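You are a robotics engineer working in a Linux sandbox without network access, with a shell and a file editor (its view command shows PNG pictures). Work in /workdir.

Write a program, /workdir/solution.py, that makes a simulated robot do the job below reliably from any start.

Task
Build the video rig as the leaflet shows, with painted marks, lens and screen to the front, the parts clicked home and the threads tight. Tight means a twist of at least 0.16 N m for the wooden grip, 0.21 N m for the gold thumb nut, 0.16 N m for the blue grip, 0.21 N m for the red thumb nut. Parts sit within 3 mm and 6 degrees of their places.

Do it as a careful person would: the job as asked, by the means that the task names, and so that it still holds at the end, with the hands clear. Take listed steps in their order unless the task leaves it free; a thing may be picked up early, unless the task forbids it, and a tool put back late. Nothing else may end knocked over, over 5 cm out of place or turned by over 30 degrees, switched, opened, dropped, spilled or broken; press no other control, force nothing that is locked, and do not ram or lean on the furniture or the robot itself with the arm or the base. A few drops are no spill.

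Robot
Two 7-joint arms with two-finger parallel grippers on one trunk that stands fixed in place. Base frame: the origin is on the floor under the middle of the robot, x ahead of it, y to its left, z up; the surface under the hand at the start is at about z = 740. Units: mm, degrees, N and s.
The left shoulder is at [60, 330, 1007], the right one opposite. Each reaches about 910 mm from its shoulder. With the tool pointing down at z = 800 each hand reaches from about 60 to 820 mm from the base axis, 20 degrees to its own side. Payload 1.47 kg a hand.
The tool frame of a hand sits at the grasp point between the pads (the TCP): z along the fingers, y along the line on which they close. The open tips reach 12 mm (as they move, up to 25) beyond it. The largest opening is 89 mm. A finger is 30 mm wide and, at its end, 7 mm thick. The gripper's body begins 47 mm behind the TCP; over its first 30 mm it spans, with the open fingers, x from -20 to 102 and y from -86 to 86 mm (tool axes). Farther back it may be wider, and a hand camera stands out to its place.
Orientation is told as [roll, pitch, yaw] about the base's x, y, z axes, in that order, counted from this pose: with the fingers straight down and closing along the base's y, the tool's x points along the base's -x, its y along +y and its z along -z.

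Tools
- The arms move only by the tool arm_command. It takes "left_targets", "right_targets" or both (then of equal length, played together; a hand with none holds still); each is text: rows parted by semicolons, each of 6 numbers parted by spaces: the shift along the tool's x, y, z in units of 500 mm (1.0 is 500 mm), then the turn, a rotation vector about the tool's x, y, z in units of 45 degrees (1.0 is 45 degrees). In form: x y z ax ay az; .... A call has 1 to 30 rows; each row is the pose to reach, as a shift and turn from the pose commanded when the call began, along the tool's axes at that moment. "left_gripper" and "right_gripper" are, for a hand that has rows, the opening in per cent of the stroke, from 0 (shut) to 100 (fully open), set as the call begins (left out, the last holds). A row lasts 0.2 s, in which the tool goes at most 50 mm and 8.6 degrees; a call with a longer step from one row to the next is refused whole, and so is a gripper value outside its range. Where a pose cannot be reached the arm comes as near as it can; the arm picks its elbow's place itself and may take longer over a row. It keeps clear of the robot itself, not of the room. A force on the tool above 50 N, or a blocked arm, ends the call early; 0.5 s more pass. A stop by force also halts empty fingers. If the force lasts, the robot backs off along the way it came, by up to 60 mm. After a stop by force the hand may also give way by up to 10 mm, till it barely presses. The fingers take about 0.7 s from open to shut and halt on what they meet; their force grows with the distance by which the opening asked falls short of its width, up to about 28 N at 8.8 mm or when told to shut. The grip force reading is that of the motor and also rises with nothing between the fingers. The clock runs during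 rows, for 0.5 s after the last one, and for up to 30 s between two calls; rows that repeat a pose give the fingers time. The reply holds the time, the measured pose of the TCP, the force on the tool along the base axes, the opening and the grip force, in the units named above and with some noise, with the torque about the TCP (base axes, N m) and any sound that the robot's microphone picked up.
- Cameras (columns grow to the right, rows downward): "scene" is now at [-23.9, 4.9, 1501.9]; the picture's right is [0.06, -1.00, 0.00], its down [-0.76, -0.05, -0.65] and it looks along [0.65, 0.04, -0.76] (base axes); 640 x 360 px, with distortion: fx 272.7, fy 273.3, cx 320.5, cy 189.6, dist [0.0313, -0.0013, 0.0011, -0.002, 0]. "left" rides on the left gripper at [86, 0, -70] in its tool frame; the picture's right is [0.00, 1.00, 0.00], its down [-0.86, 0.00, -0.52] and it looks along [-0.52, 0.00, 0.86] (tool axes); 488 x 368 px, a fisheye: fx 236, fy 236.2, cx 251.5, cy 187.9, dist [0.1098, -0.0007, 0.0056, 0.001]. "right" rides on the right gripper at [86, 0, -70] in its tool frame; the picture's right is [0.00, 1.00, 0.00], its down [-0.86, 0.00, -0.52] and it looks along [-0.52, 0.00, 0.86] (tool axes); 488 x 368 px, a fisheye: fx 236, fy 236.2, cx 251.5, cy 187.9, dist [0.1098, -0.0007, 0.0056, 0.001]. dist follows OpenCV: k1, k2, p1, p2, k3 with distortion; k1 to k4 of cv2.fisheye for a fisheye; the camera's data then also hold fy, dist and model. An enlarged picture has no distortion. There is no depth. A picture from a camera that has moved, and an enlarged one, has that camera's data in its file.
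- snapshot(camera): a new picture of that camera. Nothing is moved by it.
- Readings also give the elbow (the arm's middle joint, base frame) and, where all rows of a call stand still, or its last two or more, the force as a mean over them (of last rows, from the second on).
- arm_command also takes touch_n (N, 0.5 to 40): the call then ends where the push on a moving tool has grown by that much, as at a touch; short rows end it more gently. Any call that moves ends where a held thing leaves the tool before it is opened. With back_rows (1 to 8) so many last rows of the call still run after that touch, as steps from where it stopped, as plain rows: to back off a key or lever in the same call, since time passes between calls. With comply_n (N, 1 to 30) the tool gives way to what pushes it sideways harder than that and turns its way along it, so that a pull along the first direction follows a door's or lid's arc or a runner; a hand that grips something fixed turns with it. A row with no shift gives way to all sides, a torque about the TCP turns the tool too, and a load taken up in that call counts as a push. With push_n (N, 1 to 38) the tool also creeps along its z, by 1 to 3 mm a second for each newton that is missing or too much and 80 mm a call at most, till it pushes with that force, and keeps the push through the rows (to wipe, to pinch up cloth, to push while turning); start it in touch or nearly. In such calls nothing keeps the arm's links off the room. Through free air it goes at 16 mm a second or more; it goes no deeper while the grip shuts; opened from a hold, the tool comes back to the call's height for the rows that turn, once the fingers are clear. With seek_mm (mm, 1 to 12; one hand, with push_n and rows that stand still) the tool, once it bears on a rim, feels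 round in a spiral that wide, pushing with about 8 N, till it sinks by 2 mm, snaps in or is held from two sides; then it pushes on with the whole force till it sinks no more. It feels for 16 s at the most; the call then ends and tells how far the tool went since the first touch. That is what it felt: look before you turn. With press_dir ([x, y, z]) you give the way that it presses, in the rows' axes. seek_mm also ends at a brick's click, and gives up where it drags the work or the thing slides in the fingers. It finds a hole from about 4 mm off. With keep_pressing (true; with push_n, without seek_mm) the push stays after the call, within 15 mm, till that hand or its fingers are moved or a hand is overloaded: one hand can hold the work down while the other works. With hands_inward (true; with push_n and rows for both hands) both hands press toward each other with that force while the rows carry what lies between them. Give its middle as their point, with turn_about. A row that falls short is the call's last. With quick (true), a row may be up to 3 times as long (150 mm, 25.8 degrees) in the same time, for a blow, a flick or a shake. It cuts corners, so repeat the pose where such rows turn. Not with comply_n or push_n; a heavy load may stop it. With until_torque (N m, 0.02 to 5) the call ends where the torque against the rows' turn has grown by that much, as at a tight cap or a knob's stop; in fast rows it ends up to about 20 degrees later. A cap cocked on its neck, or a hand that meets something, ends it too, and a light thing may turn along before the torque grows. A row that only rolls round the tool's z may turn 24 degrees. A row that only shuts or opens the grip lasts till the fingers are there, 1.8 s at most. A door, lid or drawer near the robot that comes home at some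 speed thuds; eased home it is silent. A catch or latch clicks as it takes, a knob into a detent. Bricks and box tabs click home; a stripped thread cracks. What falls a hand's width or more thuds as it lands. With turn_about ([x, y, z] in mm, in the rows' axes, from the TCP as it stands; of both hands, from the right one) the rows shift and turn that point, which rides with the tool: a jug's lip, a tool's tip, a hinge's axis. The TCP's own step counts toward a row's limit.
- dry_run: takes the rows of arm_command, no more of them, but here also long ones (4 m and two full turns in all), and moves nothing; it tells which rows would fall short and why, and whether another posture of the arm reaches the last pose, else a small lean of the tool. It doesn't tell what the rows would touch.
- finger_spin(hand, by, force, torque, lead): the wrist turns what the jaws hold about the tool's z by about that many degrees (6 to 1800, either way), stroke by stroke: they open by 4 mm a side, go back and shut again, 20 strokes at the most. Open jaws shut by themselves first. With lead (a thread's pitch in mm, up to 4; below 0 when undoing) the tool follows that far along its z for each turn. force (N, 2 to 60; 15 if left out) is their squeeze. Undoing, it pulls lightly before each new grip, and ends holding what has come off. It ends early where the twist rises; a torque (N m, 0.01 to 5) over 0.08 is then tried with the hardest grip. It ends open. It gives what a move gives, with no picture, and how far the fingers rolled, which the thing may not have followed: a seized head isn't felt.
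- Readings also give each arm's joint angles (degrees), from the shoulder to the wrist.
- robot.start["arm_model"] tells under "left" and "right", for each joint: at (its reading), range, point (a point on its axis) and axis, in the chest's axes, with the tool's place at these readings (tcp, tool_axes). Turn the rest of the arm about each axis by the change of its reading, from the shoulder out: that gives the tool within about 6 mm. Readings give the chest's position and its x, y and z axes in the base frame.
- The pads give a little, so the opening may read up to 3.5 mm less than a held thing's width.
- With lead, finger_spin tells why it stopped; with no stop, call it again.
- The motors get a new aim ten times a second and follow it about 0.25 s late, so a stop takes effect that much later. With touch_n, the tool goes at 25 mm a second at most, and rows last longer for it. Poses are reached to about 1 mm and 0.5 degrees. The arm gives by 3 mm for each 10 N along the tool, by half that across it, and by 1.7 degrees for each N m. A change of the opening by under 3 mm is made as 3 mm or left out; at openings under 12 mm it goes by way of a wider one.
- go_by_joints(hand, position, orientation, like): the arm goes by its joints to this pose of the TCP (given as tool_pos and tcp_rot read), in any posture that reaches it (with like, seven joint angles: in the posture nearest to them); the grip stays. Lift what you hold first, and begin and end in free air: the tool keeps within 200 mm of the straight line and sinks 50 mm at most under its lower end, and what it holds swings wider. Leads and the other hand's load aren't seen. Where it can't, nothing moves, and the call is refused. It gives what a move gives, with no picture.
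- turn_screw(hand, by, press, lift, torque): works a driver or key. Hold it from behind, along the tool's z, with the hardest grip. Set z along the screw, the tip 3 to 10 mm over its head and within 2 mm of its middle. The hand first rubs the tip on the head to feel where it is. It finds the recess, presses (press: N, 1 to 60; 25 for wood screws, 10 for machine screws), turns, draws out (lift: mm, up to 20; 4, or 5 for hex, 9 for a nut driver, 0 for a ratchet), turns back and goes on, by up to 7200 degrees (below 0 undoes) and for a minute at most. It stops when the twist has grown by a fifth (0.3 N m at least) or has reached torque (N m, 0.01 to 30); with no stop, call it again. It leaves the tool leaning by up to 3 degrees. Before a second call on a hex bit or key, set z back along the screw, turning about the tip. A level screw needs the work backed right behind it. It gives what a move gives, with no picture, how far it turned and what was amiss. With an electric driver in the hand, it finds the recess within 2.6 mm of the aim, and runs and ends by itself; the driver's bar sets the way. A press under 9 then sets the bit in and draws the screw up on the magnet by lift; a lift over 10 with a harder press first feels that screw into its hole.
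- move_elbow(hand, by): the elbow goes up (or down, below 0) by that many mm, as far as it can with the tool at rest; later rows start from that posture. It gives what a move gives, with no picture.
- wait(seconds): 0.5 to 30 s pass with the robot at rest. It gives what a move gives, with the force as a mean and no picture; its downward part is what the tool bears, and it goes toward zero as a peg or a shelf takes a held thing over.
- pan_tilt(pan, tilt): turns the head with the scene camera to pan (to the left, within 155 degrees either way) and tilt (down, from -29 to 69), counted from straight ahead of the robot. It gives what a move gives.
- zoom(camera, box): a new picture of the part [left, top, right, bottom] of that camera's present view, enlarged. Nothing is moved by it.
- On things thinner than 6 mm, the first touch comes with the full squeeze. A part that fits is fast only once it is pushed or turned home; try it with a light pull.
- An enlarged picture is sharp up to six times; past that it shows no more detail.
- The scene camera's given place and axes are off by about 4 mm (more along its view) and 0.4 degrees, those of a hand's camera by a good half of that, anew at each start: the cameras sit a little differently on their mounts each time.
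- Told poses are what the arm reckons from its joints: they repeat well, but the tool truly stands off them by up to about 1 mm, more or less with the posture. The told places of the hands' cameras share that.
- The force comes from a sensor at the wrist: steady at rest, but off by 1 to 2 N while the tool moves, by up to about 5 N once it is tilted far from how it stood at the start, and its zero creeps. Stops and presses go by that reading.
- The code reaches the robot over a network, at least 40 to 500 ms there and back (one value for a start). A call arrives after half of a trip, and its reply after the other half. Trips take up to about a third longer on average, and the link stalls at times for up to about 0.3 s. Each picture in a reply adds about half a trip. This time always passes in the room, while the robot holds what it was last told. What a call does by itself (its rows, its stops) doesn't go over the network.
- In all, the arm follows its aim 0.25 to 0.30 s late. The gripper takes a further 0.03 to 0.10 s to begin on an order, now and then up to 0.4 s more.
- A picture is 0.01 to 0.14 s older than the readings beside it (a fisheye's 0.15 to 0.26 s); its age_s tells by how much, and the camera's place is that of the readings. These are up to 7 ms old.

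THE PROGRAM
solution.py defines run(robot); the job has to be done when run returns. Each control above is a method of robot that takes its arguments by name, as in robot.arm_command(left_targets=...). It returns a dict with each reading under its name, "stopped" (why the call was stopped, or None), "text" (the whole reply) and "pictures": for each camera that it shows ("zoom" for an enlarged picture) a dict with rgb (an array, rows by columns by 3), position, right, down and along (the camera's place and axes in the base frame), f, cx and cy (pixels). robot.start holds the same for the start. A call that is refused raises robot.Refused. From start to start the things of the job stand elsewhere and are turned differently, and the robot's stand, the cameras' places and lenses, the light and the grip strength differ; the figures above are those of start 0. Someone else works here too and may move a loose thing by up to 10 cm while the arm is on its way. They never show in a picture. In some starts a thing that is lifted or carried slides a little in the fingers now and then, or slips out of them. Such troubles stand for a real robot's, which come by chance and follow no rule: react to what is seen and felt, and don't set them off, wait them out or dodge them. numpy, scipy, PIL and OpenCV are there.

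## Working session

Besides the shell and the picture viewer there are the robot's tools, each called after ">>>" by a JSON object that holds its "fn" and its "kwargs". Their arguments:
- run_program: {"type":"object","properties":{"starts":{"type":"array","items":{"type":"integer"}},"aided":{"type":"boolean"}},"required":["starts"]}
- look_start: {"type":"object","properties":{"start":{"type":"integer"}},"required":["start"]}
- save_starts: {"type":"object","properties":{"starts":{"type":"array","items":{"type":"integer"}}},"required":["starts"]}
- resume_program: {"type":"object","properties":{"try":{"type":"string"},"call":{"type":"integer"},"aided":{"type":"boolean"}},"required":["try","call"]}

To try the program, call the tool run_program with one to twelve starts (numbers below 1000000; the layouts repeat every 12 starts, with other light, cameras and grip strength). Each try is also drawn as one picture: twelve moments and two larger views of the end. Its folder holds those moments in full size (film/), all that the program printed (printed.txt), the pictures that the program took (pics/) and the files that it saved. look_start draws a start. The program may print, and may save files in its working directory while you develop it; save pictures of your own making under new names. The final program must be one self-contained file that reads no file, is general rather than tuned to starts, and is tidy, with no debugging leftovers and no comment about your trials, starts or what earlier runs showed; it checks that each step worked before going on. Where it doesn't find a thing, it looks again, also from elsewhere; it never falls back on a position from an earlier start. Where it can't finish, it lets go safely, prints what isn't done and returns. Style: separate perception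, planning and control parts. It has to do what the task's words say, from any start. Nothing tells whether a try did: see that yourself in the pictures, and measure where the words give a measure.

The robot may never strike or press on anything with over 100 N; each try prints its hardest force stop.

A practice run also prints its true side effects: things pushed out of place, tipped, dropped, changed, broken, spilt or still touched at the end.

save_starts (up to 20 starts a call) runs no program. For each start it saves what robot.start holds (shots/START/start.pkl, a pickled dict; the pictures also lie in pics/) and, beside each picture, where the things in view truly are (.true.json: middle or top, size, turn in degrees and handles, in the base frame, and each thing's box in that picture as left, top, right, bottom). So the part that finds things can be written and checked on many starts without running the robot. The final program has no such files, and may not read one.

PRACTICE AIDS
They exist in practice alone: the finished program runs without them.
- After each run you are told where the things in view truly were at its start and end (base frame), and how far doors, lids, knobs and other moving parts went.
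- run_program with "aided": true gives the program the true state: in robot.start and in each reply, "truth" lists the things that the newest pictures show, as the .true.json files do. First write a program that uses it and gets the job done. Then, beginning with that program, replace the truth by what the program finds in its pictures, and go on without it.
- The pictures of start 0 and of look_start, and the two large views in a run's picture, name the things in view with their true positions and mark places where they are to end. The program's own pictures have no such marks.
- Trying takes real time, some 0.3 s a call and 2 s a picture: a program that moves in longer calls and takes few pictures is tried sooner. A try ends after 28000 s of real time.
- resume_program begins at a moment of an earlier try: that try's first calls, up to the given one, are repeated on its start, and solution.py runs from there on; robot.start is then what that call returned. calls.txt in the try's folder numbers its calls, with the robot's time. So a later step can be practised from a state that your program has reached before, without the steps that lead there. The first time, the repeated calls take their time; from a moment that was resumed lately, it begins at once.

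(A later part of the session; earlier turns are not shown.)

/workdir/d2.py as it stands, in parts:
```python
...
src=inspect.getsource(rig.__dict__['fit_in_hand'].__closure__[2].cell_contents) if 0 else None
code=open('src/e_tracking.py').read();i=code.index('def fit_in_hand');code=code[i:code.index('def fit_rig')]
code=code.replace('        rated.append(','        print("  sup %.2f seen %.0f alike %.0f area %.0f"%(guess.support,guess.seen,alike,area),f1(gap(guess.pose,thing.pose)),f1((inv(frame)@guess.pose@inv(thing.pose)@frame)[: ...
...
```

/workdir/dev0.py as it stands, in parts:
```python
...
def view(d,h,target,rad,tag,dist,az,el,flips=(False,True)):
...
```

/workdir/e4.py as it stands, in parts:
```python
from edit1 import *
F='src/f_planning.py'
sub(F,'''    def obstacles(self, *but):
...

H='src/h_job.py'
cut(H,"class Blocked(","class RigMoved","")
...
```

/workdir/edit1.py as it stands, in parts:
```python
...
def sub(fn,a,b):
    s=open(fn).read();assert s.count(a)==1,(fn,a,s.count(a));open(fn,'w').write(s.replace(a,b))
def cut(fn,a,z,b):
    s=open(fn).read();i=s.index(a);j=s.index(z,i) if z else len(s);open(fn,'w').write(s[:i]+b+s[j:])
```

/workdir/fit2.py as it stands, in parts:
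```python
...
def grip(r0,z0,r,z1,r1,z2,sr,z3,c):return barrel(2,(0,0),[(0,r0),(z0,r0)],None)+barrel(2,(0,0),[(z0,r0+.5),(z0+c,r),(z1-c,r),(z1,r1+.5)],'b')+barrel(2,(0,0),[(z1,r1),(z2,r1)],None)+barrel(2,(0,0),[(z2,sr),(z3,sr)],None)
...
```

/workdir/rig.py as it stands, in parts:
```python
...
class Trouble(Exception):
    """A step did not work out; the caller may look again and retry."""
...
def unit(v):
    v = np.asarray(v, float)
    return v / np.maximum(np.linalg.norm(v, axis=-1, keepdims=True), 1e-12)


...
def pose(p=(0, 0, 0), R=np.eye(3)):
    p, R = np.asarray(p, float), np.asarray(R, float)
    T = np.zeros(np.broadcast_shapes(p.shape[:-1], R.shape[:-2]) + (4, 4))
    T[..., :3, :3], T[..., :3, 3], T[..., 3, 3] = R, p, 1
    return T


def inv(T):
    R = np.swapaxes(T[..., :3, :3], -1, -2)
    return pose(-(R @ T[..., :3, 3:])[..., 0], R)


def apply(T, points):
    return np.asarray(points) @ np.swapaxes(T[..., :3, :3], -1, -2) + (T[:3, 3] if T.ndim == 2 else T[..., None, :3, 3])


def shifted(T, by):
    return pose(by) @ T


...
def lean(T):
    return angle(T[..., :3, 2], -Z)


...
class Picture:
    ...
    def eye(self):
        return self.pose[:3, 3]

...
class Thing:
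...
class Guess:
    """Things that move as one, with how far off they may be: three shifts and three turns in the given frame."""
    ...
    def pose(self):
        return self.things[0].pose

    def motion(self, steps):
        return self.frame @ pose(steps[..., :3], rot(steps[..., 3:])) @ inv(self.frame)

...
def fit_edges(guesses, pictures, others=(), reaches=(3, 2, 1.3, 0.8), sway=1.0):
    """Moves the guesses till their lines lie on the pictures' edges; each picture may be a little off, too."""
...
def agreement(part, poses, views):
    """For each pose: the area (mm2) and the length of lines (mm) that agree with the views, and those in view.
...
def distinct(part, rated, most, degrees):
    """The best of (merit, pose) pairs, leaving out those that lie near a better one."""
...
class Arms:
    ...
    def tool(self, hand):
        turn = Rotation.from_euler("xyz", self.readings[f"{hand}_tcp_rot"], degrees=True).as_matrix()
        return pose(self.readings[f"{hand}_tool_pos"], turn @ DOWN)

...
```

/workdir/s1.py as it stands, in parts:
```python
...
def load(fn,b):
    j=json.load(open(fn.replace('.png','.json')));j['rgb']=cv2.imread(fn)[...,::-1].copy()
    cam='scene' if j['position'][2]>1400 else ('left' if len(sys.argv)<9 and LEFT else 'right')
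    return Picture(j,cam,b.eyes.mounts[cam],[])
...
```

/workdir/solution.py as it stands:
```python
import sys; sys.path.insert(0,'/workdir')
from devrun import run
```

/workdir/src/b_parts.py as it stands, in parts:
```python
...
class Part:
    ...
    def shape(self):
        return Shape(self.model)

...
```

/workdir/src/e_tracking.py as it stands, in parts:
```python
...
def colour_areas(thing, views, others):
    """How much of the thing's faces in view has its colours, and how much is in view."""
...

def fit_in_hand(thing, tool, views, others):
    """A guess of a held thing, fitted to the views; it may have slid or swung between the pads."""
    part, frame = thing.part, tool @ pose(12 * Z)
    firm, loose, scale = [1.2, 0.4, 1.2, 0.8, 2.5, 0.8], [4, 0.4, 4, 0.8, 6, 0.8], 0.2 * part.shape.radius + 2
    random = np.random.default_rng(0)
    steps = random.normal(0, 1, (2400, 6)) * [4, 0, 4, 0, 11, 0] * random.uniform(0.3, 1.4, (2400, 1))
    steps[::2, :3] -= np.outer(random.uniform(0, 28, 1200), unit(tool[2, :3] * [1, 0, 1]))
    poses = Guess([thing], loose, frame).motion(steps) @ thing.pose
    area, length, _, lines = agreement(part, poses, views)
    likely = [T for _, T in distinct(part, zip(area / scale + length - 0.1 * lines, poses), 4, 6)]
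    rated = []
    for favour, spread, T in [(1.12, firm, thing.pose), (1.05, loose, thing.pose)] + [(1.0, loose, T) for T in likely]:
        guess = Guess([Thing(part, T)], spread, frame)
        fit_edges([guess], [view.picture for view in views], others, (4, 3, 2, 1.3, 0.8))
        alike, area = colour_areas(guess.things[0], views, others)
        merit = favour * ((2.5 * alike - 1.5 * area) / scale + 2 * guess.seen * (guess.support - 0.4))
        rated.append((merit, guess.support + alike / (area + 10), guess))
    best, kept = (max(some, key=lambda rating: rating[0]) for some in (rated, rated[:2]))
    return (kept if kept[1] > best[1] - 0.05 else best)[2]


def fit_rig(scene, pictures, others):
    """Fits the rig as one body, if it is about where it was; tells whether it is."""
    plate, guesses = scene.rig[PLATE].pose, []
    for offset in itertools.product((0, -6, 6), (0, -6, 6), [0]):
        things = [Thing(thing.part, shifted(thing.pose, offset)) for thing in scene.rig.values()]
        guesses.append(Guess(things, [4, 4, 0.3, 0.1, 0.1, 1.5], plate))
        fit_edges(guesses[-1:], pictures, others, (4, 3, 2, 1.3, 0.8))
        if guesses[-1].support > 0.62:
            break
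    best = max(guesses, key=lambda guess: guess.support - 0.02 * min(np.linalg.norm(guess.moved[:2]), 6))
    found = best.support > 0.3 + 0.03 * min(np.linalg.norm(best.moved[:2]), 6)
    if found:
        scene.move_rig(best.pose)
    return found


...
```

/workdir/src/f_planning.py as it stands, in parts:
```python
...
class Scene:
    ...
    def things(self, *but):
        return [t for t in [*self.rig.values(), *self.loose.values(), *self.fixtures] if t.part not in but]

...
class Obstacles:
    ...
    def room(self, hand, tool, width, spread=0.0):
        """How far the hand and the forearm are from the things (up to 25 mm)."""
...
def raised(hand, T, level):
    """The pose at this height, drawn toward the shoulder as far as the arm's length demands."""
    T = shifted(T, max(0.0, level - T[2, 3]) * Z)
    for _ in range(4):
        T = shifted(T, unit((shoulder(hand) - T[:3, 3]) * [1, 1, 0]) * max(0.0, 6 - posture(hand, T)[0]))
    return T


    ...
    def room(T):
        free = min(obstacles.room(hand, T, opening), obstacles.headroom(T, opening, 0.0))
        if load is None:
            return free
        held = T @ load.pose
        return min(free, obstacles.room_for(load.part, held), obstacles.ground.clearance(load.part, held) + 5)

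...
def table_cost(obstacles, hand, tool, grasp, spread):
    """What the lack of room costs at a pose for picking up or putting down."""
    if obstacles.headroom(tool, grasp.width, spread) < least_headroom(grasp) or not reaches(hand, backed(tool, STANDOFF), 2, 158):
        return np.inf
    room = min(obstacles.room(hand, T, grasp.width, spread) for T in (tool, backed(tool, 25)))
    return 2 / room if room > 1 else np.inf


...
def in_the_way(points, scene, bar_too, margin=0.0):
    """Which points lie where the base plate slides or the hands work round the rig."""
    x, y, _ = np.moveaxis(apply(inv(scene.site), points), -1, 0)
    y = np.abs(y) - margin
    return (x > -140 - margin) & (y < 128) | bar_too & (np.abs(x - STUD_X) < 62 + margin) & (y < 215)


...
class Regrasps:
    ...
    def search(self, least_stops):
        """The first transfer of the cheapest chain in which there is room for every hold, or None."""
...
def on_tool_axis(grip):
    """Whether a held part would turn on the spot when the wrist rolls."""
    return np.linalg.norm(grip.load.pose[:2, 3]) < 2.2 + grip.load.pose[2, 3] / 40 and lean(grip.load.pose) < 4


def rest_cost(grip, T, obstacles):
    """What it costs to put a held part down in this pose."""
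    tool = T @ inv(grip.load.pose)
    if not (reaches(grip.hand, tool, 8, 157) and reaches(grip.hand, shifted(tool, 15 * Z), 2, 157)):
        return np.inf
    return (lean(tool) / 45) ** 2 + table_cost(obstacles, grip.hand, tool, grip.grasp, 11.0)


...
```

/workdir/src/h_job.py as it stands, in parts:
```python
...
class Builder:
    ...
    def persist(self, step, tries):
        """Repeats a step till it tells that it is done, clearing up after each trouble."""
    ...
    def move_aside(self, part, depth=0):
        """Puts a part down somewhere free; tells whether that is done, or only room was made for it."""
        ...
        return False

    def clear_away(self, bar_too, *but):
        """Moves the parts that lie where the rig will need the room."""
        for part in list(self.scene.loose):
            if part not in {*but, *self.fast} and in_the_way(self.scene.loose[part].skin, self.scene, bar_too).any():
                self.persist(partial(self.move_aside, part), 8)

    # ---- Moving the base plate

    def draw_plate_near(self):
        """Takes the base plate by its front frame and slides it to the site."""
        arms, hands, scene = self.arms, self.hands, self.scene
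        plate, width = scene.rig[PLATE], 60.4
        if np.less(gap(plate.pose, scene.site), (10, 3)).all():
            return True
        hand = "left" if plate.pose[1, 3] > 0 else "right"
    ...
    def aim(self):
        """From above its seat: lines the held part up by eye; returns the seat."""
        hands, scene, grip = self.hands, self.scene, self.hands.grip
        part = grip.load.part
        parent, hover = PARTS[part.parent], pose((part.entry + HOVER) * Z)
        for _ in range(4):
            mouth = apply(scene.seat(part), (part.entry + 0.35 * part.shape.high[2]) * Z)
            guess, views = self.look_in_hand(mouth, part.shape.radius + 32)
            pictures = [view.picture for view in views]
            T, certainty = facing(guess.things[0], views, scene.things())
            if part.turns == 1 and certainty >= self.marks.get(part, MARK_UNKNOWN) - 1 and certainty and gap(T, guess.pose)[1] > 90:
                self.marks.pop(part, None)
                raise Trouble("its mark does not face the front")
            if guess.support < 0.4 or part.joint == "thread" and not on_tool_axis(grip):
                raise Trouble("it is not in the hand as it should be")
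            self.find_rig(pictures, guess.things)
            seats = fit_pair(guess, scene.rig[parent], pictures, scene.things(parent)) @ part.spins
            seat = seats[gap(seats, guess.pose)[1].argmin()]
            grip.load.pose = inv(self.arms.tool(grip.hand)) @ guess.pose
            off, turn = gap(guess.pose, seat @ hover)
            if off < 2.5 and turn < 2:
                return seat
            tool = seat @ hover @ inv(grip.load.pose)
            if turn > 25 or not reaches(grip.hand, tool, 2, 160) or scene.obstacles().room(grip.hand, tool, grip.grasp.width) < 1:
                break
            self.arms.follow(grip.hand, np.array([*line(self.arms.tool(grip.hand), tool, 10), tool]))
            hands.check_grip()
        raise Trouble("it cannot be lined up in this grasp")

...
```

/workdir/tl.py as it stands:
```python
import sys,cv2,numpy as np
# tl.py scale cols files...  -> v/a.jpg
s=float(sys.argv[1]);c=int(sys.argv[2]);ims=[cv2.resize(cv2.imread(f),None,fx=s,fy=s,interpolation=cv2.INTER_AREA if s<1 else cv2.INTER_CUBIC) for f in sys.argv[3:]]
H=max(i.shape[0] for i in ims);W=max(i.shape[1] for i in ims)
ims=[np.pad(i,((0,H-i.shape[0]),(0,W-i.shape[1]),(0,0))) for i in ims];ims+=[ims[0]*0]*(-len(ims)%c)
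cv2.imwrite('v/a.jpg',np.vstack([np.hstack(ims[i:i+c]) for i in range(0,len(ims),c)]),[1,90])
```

```bash
cd /workdir && cat > /tmp/e.py <<'E'
from edit1 import *
f='src/f_planning.py'
sub(f,'''    return (lean(tool) / 45) ** 2 + table_cost(obstacles, grip.hand, tool, grip.grasp, 11.0)''',
'''    return (lean(tool) / 45) ** 2 + table_cost(obstacles, grip.hand, shifted(tool, 2.5 * Z), grip.grasp, 11.0)''')
f='src/h_job.py'
cut(f,'''    def clear_away(self, bar_too, *but):''','''    # ---- Moving the base plate''','''    def clear_away(self, bar_too, *but):
        """Moves the parts that lie where the rig will need the room."""
        def cleared(part):
            thing = self.scene.loose.get(part) or self.search(part)
            return not in_the_way(thing.skin, self.scene, bar_too).any() or self.move_aside(part)

        for part in list(self.scene.loose):
            if part not in {*but, *self.fast}:
                self.persist(partial(cleared, part), 8)

''')
sub(f,'''            if guess.support < 0.4 or part.joint == "thread" and not on_tool_axis(grip):''','''            other = better_lookalike(guess.things[0], self.arms.tool(grip.hand), views, scene.things()) if attempt == 0 else None
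            if other:
                grip.load.pose = inv(self.arms.tool(grip.hand)) @ other.pose
                raise Trouble("it is the wrong way round in the hand")
            if guess.support < 0.4 or part.joint == "thread" and not on_tool_axis(grip):''')
sub(f,'''        for _ in range(4):
            mouth = apply(''','''        for attempt in range(4):
            mouth = apply(''')
f='src/e_tracking.py'
cut(f,'''def fit_in_hand(thing, tool, views, others):''','''def fit_rig(''','''def rated_fit(thing, spread, tool, views, others):
    """Fits a held thing to the views; returns how much that explains, how well, and the guess."""
    guess = Guess([thing], spread, tool @ pose(12 * Z))
    fit_edges([guess], [view.picture for view in views], others, (4, 3, 2, 1.3, 0.8))
    alike, area = colour_areas(guess.things[0], views, others)
    merit = (2.5 * alike - 1.5 * area) / (0.2 * thing.part.shape.radius + 2) + 2 * guess.seen * (guess.support - 0.4)
    return merit, guess.support + alike / (area + 10), guess


def fit_in_hand(thing, tool, views, others):
    """A guess of a held thing, fitted to the views; it may have slid or swung between the pads."""
    part, firm, loose = thing.part, [1.2, 0.4, 1.2, 0.8, 2.5, 0.8], [4, 0.4, 4, 0.8, 6, 0.8]
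    random = np.random.default_rng(0)
    steps = random.normal(0, 1, (2400, 6)) * [4, 0, 4, 0, 11, 0] * random.uniform(0.3, 1.4, (2400, 1))
    steps[::2, :3] -= np.outer(random.uniform(0, 28, 1200), unit(tool[2, :3] * [1, 0, 1]))
    poses = Guess([thing], loose, tool @ pose(12 * Z)).motion(steps) @ thing.pose
    area, length, _, lines = agreement(part, poses, views)
    likely = [T for _, T in distinct(part, zip(area / (0.2 * part.shape.radius + 2) + length - 0.1 * lines, poses), 4, 6)]
    rated = []
    for favour, spread, T in [(1.12, firm, thing.pose), (1.05, loose, thing.pose)] + [(1.0, loose, T) for T in likely]:
        merit, quality, guess = rated_fit(Thing(part, T), spread, tool, views, others)
        rated.append((favour * merit, quality, guess))
    best, kept = (max(some, key=lambda rating: rating[0]) for some in (rated, rated[:2]))
    return (kept if kept[1] > best[1] - 0.05 else best)[2]


def better_lookalike(thing, tool, views, others):
    """A guess of a held thing turned another way, if the views clearly speak for that."""
    own, *turned_ones = (rated_fit(Thing(thing.part, thing.pose @ T), [4, 1.5, 4, 0.8, 6, 0.8], tool, views, others)
                         for T in [np.eye(4)] + thing.part.lookalikes)
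    merit, quality, guess = max(turned_ones, key=lambda rating: rating[0], default=own)
    return guess if merit > 1.1 * abs(own[0]) and quality > max(own[1], 1.45) else None


''')
E
PYTHONPATH=. python3 /tmp/e.py && python3 build.py; ./lg.sh 030_start31 | grep -v "INSPECT\|inserted" | sed -n '1,200p' | grep -B3 -A3 TROUBLE | cut -c1-130;  grep -a -i "force\|overload" runs/030_start31/log.txt | grep -v "force=20" | cut -c1-250; ./lg.sh 030_start34 | grep -B3 -A3 TROUBLE
```

```text
3357 lines
253 ===== orange battery
257 PLAN orange battery left z 43.7 lean 0/0 to (470.0 231.8 748.4) cost 12.0 centre (-2.2 0.0 21.8)
274 PLAN orange battery left y 29.7 lean 30/60 to (425.0 0.0 741.1) cost 8.5 centre (4.4 0.0 39.7)
280 TROUBLE in take : the fingers met something on their way in
281 PLAN orange battery right y 29.7 lean 30/60 to (425.0 0.0 741.1) cost 8.7 centre (4.4 0.0 39.7)
289 TROUBLE in take : the fingers met something on their way in
290 PLAN orange battery left y 29.7 lean 30/60 to (425.0 0.0 741.1) cost 10.5 centre (4.4 0.0 39.7)
298 TROUBLE in take : the fingers met something on their way in
299 PLAN orange battery right y 29.7 lean 30/60 to (425.0 0.0 741.1) cost 10.7 centre (4.4 0.0 39.7)
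307 TROUBLE in take : the fingers met something on their way in
308 PLAN orange battery left y 29.7 lean 0/0 to (448.1 210.0 748.4) cost 11.9 centre (2.2 0.0 21.8)
327 PLAN orange battery left y 29.7 lean 30/60 to (425.0 0.0 741.1) cost 8.5 centre (4.4 0.0 39.7)
333 TROUBLE in take : the fingers met something on their way in
334 PLAN orange battery left y 29.7 lean 30/60 to (425.0 0.0 741.1) cost 10.5 centre (4.4 0.0 39.7)
340 TROUBLE in take : the fingers met something on their way in
341 PLAN orange battery left y 29.7 lean 0/0 to (433.1 195.0 748.4) cost 11.9 centre (2.2 0.0 21.8)
358 PLAN orange battery left y 29.7 lean 30/60 to (425.0 0.0 741.1) cost 8.5 centre (4.4 0.0 39.7)
374 PLAN orange battery left x 14.6 lean 0/0 final cost 1.3 centre (0.0 0.0 39.1)
--
735 PLAN red thumb nut right x 29.4 lean 0/0 final cost 2.0 centre (0.0 -0.0 9.6)
773 ===== mic mount
777 PLAN mic mount right x 58.0 lean 30/30 final cost 2.8 centre (0.0 -1.3 23.7)
795 TROUBLE in aim : it cannot be lined up in this grasp
804 PLAN mic mount left x 58.0 lean 0/0 final cost 0.9 centre (0.0 0.0 23.2)
898 ===== LED light
898 PLAN LED light right y 75.4 lean 45/53 to (382.1 4.9 744.6) cost 8.6 centre (12.5 0.0 60.5)
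1107    r r8 push_n=23 (651.3 32.4 1004.1) (-10.7 0.9 164.6) F (-0.3 0.2 1.4) T-0.07 0.17 0.02 w 0.0 heard: snap stops so far: 1, the hardest at 50 N stopped in row 8 (right hand): the force on the tool passed its limit at 50 N (the readings are from
778 ===== diffuser
778 PLAN diffuser right y 23.5 lean 15/15 final cost 2.5 centre (0.1 0.0 55.0)
790   DRY right hand would fall short: row 17, 18 (row 17: joint 1 at its end (1 is at the shoulder); short by 13.0 mm and 0.0 deg
790 TROUBLE in go : the arm cannot go that way
2 792   REFUSED go_by_joints it found no way there; nothing moved
810  inserted True clicks 9 height -0.5
814  INSPECT diffuser fast False (0.5 -0.1 0.6)
```

```bash
cd /workdir && grep -a -E "^(25[7-9]|26[0-9]|27[0-9]|28[0-9]|35[89]|36[0-6]) " runs/030_start31/log.txt | grep -v facing | cut -c1-140;  grep -a -E "^(109[0-9]|110[0-9]|111[0-3]) " runs/030_start31/log.txt | cut -c1-160; python3 tl.py 0.8 1 runs/030_start31/ov/0278_look.jpg
```

```text
257  recheck orange (581.5 315.4 756.0) up(1.00 -0.00 0.00) yaw 156 err(0.5 0.4 1.0) moved(1.6) v7/6
257 PLAN orange battery left z 43.7 lean 0/0 to (470.0 231.8 748.4) cost 12.0 centre (-2.2 0.0 21.8)
259    l r10 gripper=61.5 (581.4 315.3 836.9) (-0.1 0.4 -114.4) F (-0.3 -0.2 -0.3)  w 54.9
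261  recheck orange (581.6 315.0 755.9) up(1.00 -0.00 -0.00) yaw 156 err(0.6 -0.0 0.9) moved(0.5) v7/7
262    l r1  (581.7 314.7 814.8) (0.1 0.0 -114.4) F (0.0 -0.1 -0.3)  w 54.9
263    l r8 touch_n=4 (581.8 314.5 777.5) (0.0 -0.1 -113.9) F (0.0 0.0 -0.4)  w 54.9
264    l r1  (581.5 314.4 776.2) (0.0 -0.1 -114.4) F (-0.1 0.1 0.0)  w 54.9
265    l r1 gripper=37.9 (581.7 315.4 776.2) (-0.1 0.2 -114.4) F (0.1 0.1 0.3)  w 43.9
266    l r4 touch_n=5.4 (581.1 315.1 805.3) (-0.1 0.2 -114.4) F (-0.1 0.1 -0.5)  w 43.9
268    l r15  (470.4 209.9 796.3) (-0.1 0.0 -179.9) F (0.4 0.0 -0.7)  w 43.9
270  inhand sup 0.92 seen 210 d (1.6 -0.0 -0.2) (-0.0 2.4 0.0) doubt (0.4 0.4 0.5 0.5 0.6 0.5) err(1.5 0.9 0.1)
271    l r4 touch_n=4 (470.7 209.8 772.3) (-0.1 -2.0 -180.0) F (0.1 0.1 -0.4)  w 43.9
272    l r8 touch_n=2.5 (469.8 209.9 768.9) (-0.2 -2.1 -180.0) F (-0.6 0.1 0.3)  w 43.9 touch5
273    l r1 gripper=61.5 (469.7 209.7 768.9) (0.1 -2.3 180.0) F (0.1 0.1 -0.1)  w 54.9
274    l r5  (472.5 210.0 828.7) (0.2 -2.3 -180.0) F (0.4 -0.2 -0.1)  w 54.9
274 PLAN orange battery left y 29.7 lean 30/60 to (425.0 0.0 741.1) cost 8.5 centre (4.4 0.0 39.7)
276    l r22 gripper=45.7 (470.0 151.9 824.1) (-0.1 -30.4 90.0) F (0.2 0.4 -0.5)  w 40.8
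278  recheck orange (469.3 208.2 748.1) up(-1.00 0.00 0.00) yaw -90 err(0.3 -0.8 1.1) moved(2.0) v2/0
279    l r1  (468.3 161.5 805.4) (-0.1 -29.8 90.0) F (0.4 0.5 -0.8)  w 40.8
280    l r8 touch_n=4 (469.3 177.9 776.7) (-0.1 -29.9 90.1) F (-0.3 1.2 0.4)  w 40.8 touch8
280 TROUBLE in take : the fingers met something on their way in
281    l r3  (469.3 156.1 816.0) (-0.1 -29.8 90.0) F (0.5 0.6 -0.5)  w 40.8
281 PLAN orange battery right y 29.7 lean 30/60 to (425.0 0.0 741.1) cost 8.7 centre (4.4 0.0 39.7)
283    l r23  (302.7 619.4 1060.7) (-0.1 0.1 -130.3) F (-0.1 0.0 -0.3)  w 40.8
285    r r22 gripper=45.7 (469.1 151.0 824.8) (0.1 -29.9 89.6) F (0.6 0.4 -0.1)  w 40.8
287  recheck orange (469.8 208.2 748.1) up(-1.00 0.00 0.00) yaw -90 err(0.8 -0.8 1.1) moved(0.5) v4/2
288    r r1  (470.3 161.1 804.8) (-0.1 -30.0 90.4) F (0.5 -0.4 -0.4)  w 40.8
289    r r8 touch_n=4 (469.8 178.6 776.9) (-0.3 -30.2 90.5) F (0.5 0.5 0.7)  w 40.8 touch8
289 TROUBLE in take : the fingers met something on their way in
358    l r4  (459.9 195.5 831.7) (-0.4 -3.1 179.7) F (-0.2 0.3 -0.3)  w 40.8
358 PLAN orange battery left y 29.7 lean 30/60 to (425.0 0.0 741.1) cost 8.5 centre (4.4 0.0 39.7)
360    l r5 gripper=45.7 (512.6 193.5 823.9) (-0.4 -30.2 179.9) F (-0.7 0.4 1.1)  w 40.8
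362  recheck orange (454.4 194.1 748.0) up(1.00 0.00 0.00) yaw 179 err(1.4 -0.9 1.0) moved(1.1) v2/0
363    l r1  (501.3 193.9 805.4) (0.2 -30.1 179.7) F (-0.9 0.3 0.6)  w 40.8
364    l r8 touch_n=4 (482.5 193.9 772.8) (0.2 -29.7 179.2) F (-0.4 0.0 1.0)  w 40.8
365    l r1 gripper=22.1 (482.6 194.0 772.9) (0.2 -29.7 179.2) F (-0.5 0.0 1.5)  w 30.0
366    l r4 touch_n=5.4 (482.7 194.3 800.9) (0.2 -29.6 179.2) F (-0.6 0.5 0.2)  w 30.0
1090    r r1  @(-0.3 -0.6 39.0) (0.3 -30.9 -0.7) F (-0.3 0.1 -0.4)  w 40.0
1091    r r9 touch_n=3 @(0.1 -0.2 25.8) (0.2 -31.2 -0.7) F (-1.0 0.6 -0.2)  w 40.0
1092    r r6 touch_n=4 @(-0.4 0.3 22.8) (0.3 -31.3 -0.7) F (-1.6 -0.3 0.8)  w 40.0 touch3
1093    r r6 push_n=5 @(-0.3 0.3 20.4) (0.3 -31.4 -0.7) F (-1.4 -0.3 3.3) T-0.11 -0.02 -0.05 w 40.0
1094    r r6 push_n=2.1 @(-0.3 0.3 20.5) (0.3 -31.4 -0.7) F (-0.5 0.3 1.2) T-0.04 -0.03 -0.01 w 40.0
1095    r r6 push_n=1 @(-0.4 0.3 21.5) (0.3 -31.4 -0.7) F (-0.2 0.4 1.0) T-0.07 0.01 -0.03 w 40.0
1095  inserted True clicks 9 height 21.6
1096    r r1 gripper=51.1 (626.7 31.7 1010.5) (0.3 -31.3 -0.7) F (-0.3 0.4 0.5)  w 44.9
1097    r r3  (602.3 31.5 1048.1) (0.4 -31.0 -0.7) F (-0.5 0.0 -0.3)  w 44.9
1099  rig True (597.7 32.8 749.1) -0.3 err(0.7 -0.2 1.6)
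1099  atseat teal battery sup 0.96 col 0.88  None
1099  pair seat-nominal (0.2 -0.6 -0.0) (0.1 -0.0 -0.1) held-seat (1.1 -0.1 23.6) (-0.5 -3.2 -0.0)
1099  INSPECT teal battery fast False (1.1 23.6 3.2)
1101    r r26 gripper=0.0 (635.6 29.2 1056.3) (-5.5 9.7 -162.2) F (0.0 0.7 0.2)  w 0.0
1103    r r8  (651.1 33.6 1036.3) (-10.1 0.1 164.6) F (0.2 0.8 -0.6)  w 0.0
1103  press at (650.1 34.0 1003.2)
1104    r r24 touch_n=3 (650.7 33.6 1024.1) (-10.2 0.2 164.6) F (0.2 0.6 0.5)  w 0.0 touch12
1105    r r8 push_n=7 (650.8 34.0 1017.4) (-10.4 0.4 164.7) F (1.1 1.2 5.5) T-0.12 0.06 0.01 w 0.0
1106    r r8 push_n=15 (651.3 34.1 1015.6) (-11.0 0.9 164.7) F (1.3 1.1 14.7) T-0.12 0.05 -0.01 w 0.0
1107    r r8 push_n=23 (651.3 32.4 1004.1) (-10.7 0.9 164.6) F (-0.3 0.2 1.4) T-0.07 0.17 0.02 w 0.0 heard: snap stops so far: 1, the hardest at 50 N stopped in
1108    r r6 push_n=9.7 (651.2 32.0 1003.9) (-11.0 0.8 164.6) F (-0.6 -0.5 8.7) T-0.11 0.20 0.05 w 0.0 stops so far: 1, the hardest at 50 N
1109    r r6 push_n=4.1 (650.8 31.9 1003.9) (-10.9 0.7 164.6) F (1.5 0.5 3.7) T-0.08 0.08 0.01 w 0.0 stops so far: 1, the hardest at 50 N
1110    r r6 push_n=1 (650.8 31.9 1004.0) (-10.7 0.5 164.6) F (0.4 1.1 0.9) T-0.11 0.07 0.00 w 0.0 stops so far: 1, the hardest at 50 N
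1111    r r4  (649.5 31.4 1048.4) (-10.7 0.6 164.6) F (0.6 0.4 -0.5)  w 0.0 stops so far: 1, the hardest at 50 N
1111  pressed 0.8 clicks 10
1113  rig True (597.1 33.5 749.1) -0.2 err(1.1 0.5 1.6)
1113  atseat teal battery sup 0.87 col 0.92  None
1113  pair seat-nominal (0.2 -1.4 -0.1) (0.0 -0.4 -0.2) held-seat (0.2 0.4 0.4) (0.3 -0.6 0.2)
1113  INSPECT teal battery fast True (0.4 0.4 0.7)
1113 CHECKPOINT 19 t 2360 cpu 430
1113 ===== microphone
1113 PLAN microphone left y 20.8 lean 17/15 final cost 2.2 centre (-15.0 0.0 22.4)
```

View /workdir/v/a.jpg

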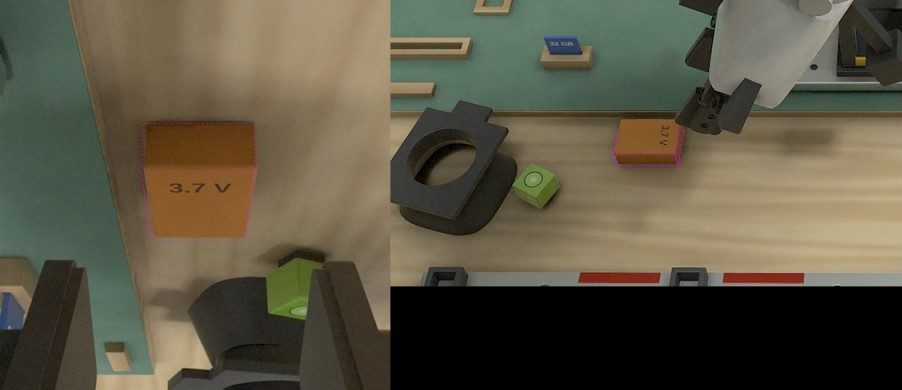

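```bash
cd /workdir && ls && wc -l src/* && cat dev.cfg && cat build.py && cat edit1.py
```

```text
__pycache__
all4.sh
build.py
d1.py
d2.py
data1.py
dbg.py
dcal.py
dd.py
dev.cfg
dev0.py
devrun.py
dkin.py
dmodel.py
e2.py
e3.py
e4.py
edit1.py
fit1.py
fit2.py
fits.txt
k
kin0.py
kv.py
lev.py
lg.sh
log.txt
m1.py
m2.py
mosaic.py
ov
p1.py
p2.py
p3.py
p4.py
pics
q1.py
q10.py
q2.py
q3.py
q4.py
q5.py
q6.py
q7.py
q8.py
q9.py
r1.py
rectg.py
rig.py
runs
s1.py
s2.pkl
s2.py
s5.pkl
sheet.py
shots
solution.py
src
start0
stub.py
t1.py
t2.py
t3.py
t4.py
t5.py
t6.py
t7.py
t8.py
tile.py
tl.py
v
   270 src/a_common.py
   261 src/b_parts.py
    66 src/c_robot.py
   198 src/d_perception.py
   554 src/e_finding.py
   141 src/e_tracking.py
   777 src/f_planning.py
   439 src/g_control.py
   650 src/h_job.py
  3356 total
keep=1
import glob,sys
def text(upto='z'):
    return ''.join(open(f).read() for f in sorted(glob.glob('/workdir/src/*.py')) if f.split('/')[-1][0]<=upto)
if __name__=='__main__':
    t=text();open('/workdir/rig.py','w').write(t)
    if len(sys.argv)>1:open('/workdir/solution.py','w').write(t)
    print(len(t.split('\n')),'lines')
import re
def sub(fn,a,b):
    s=open(fn).read();assert s.count(a)==1,(fn,a,s.count(a));open(fn,'w').write(s.replace(a,b))
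def cut(fn,a,z,b):
    s=open(fn).read();i=s.index(a);j=s.index(z,i) if z else len(s);open(fn,'w').write(s[:i]+b+s[j:])
```

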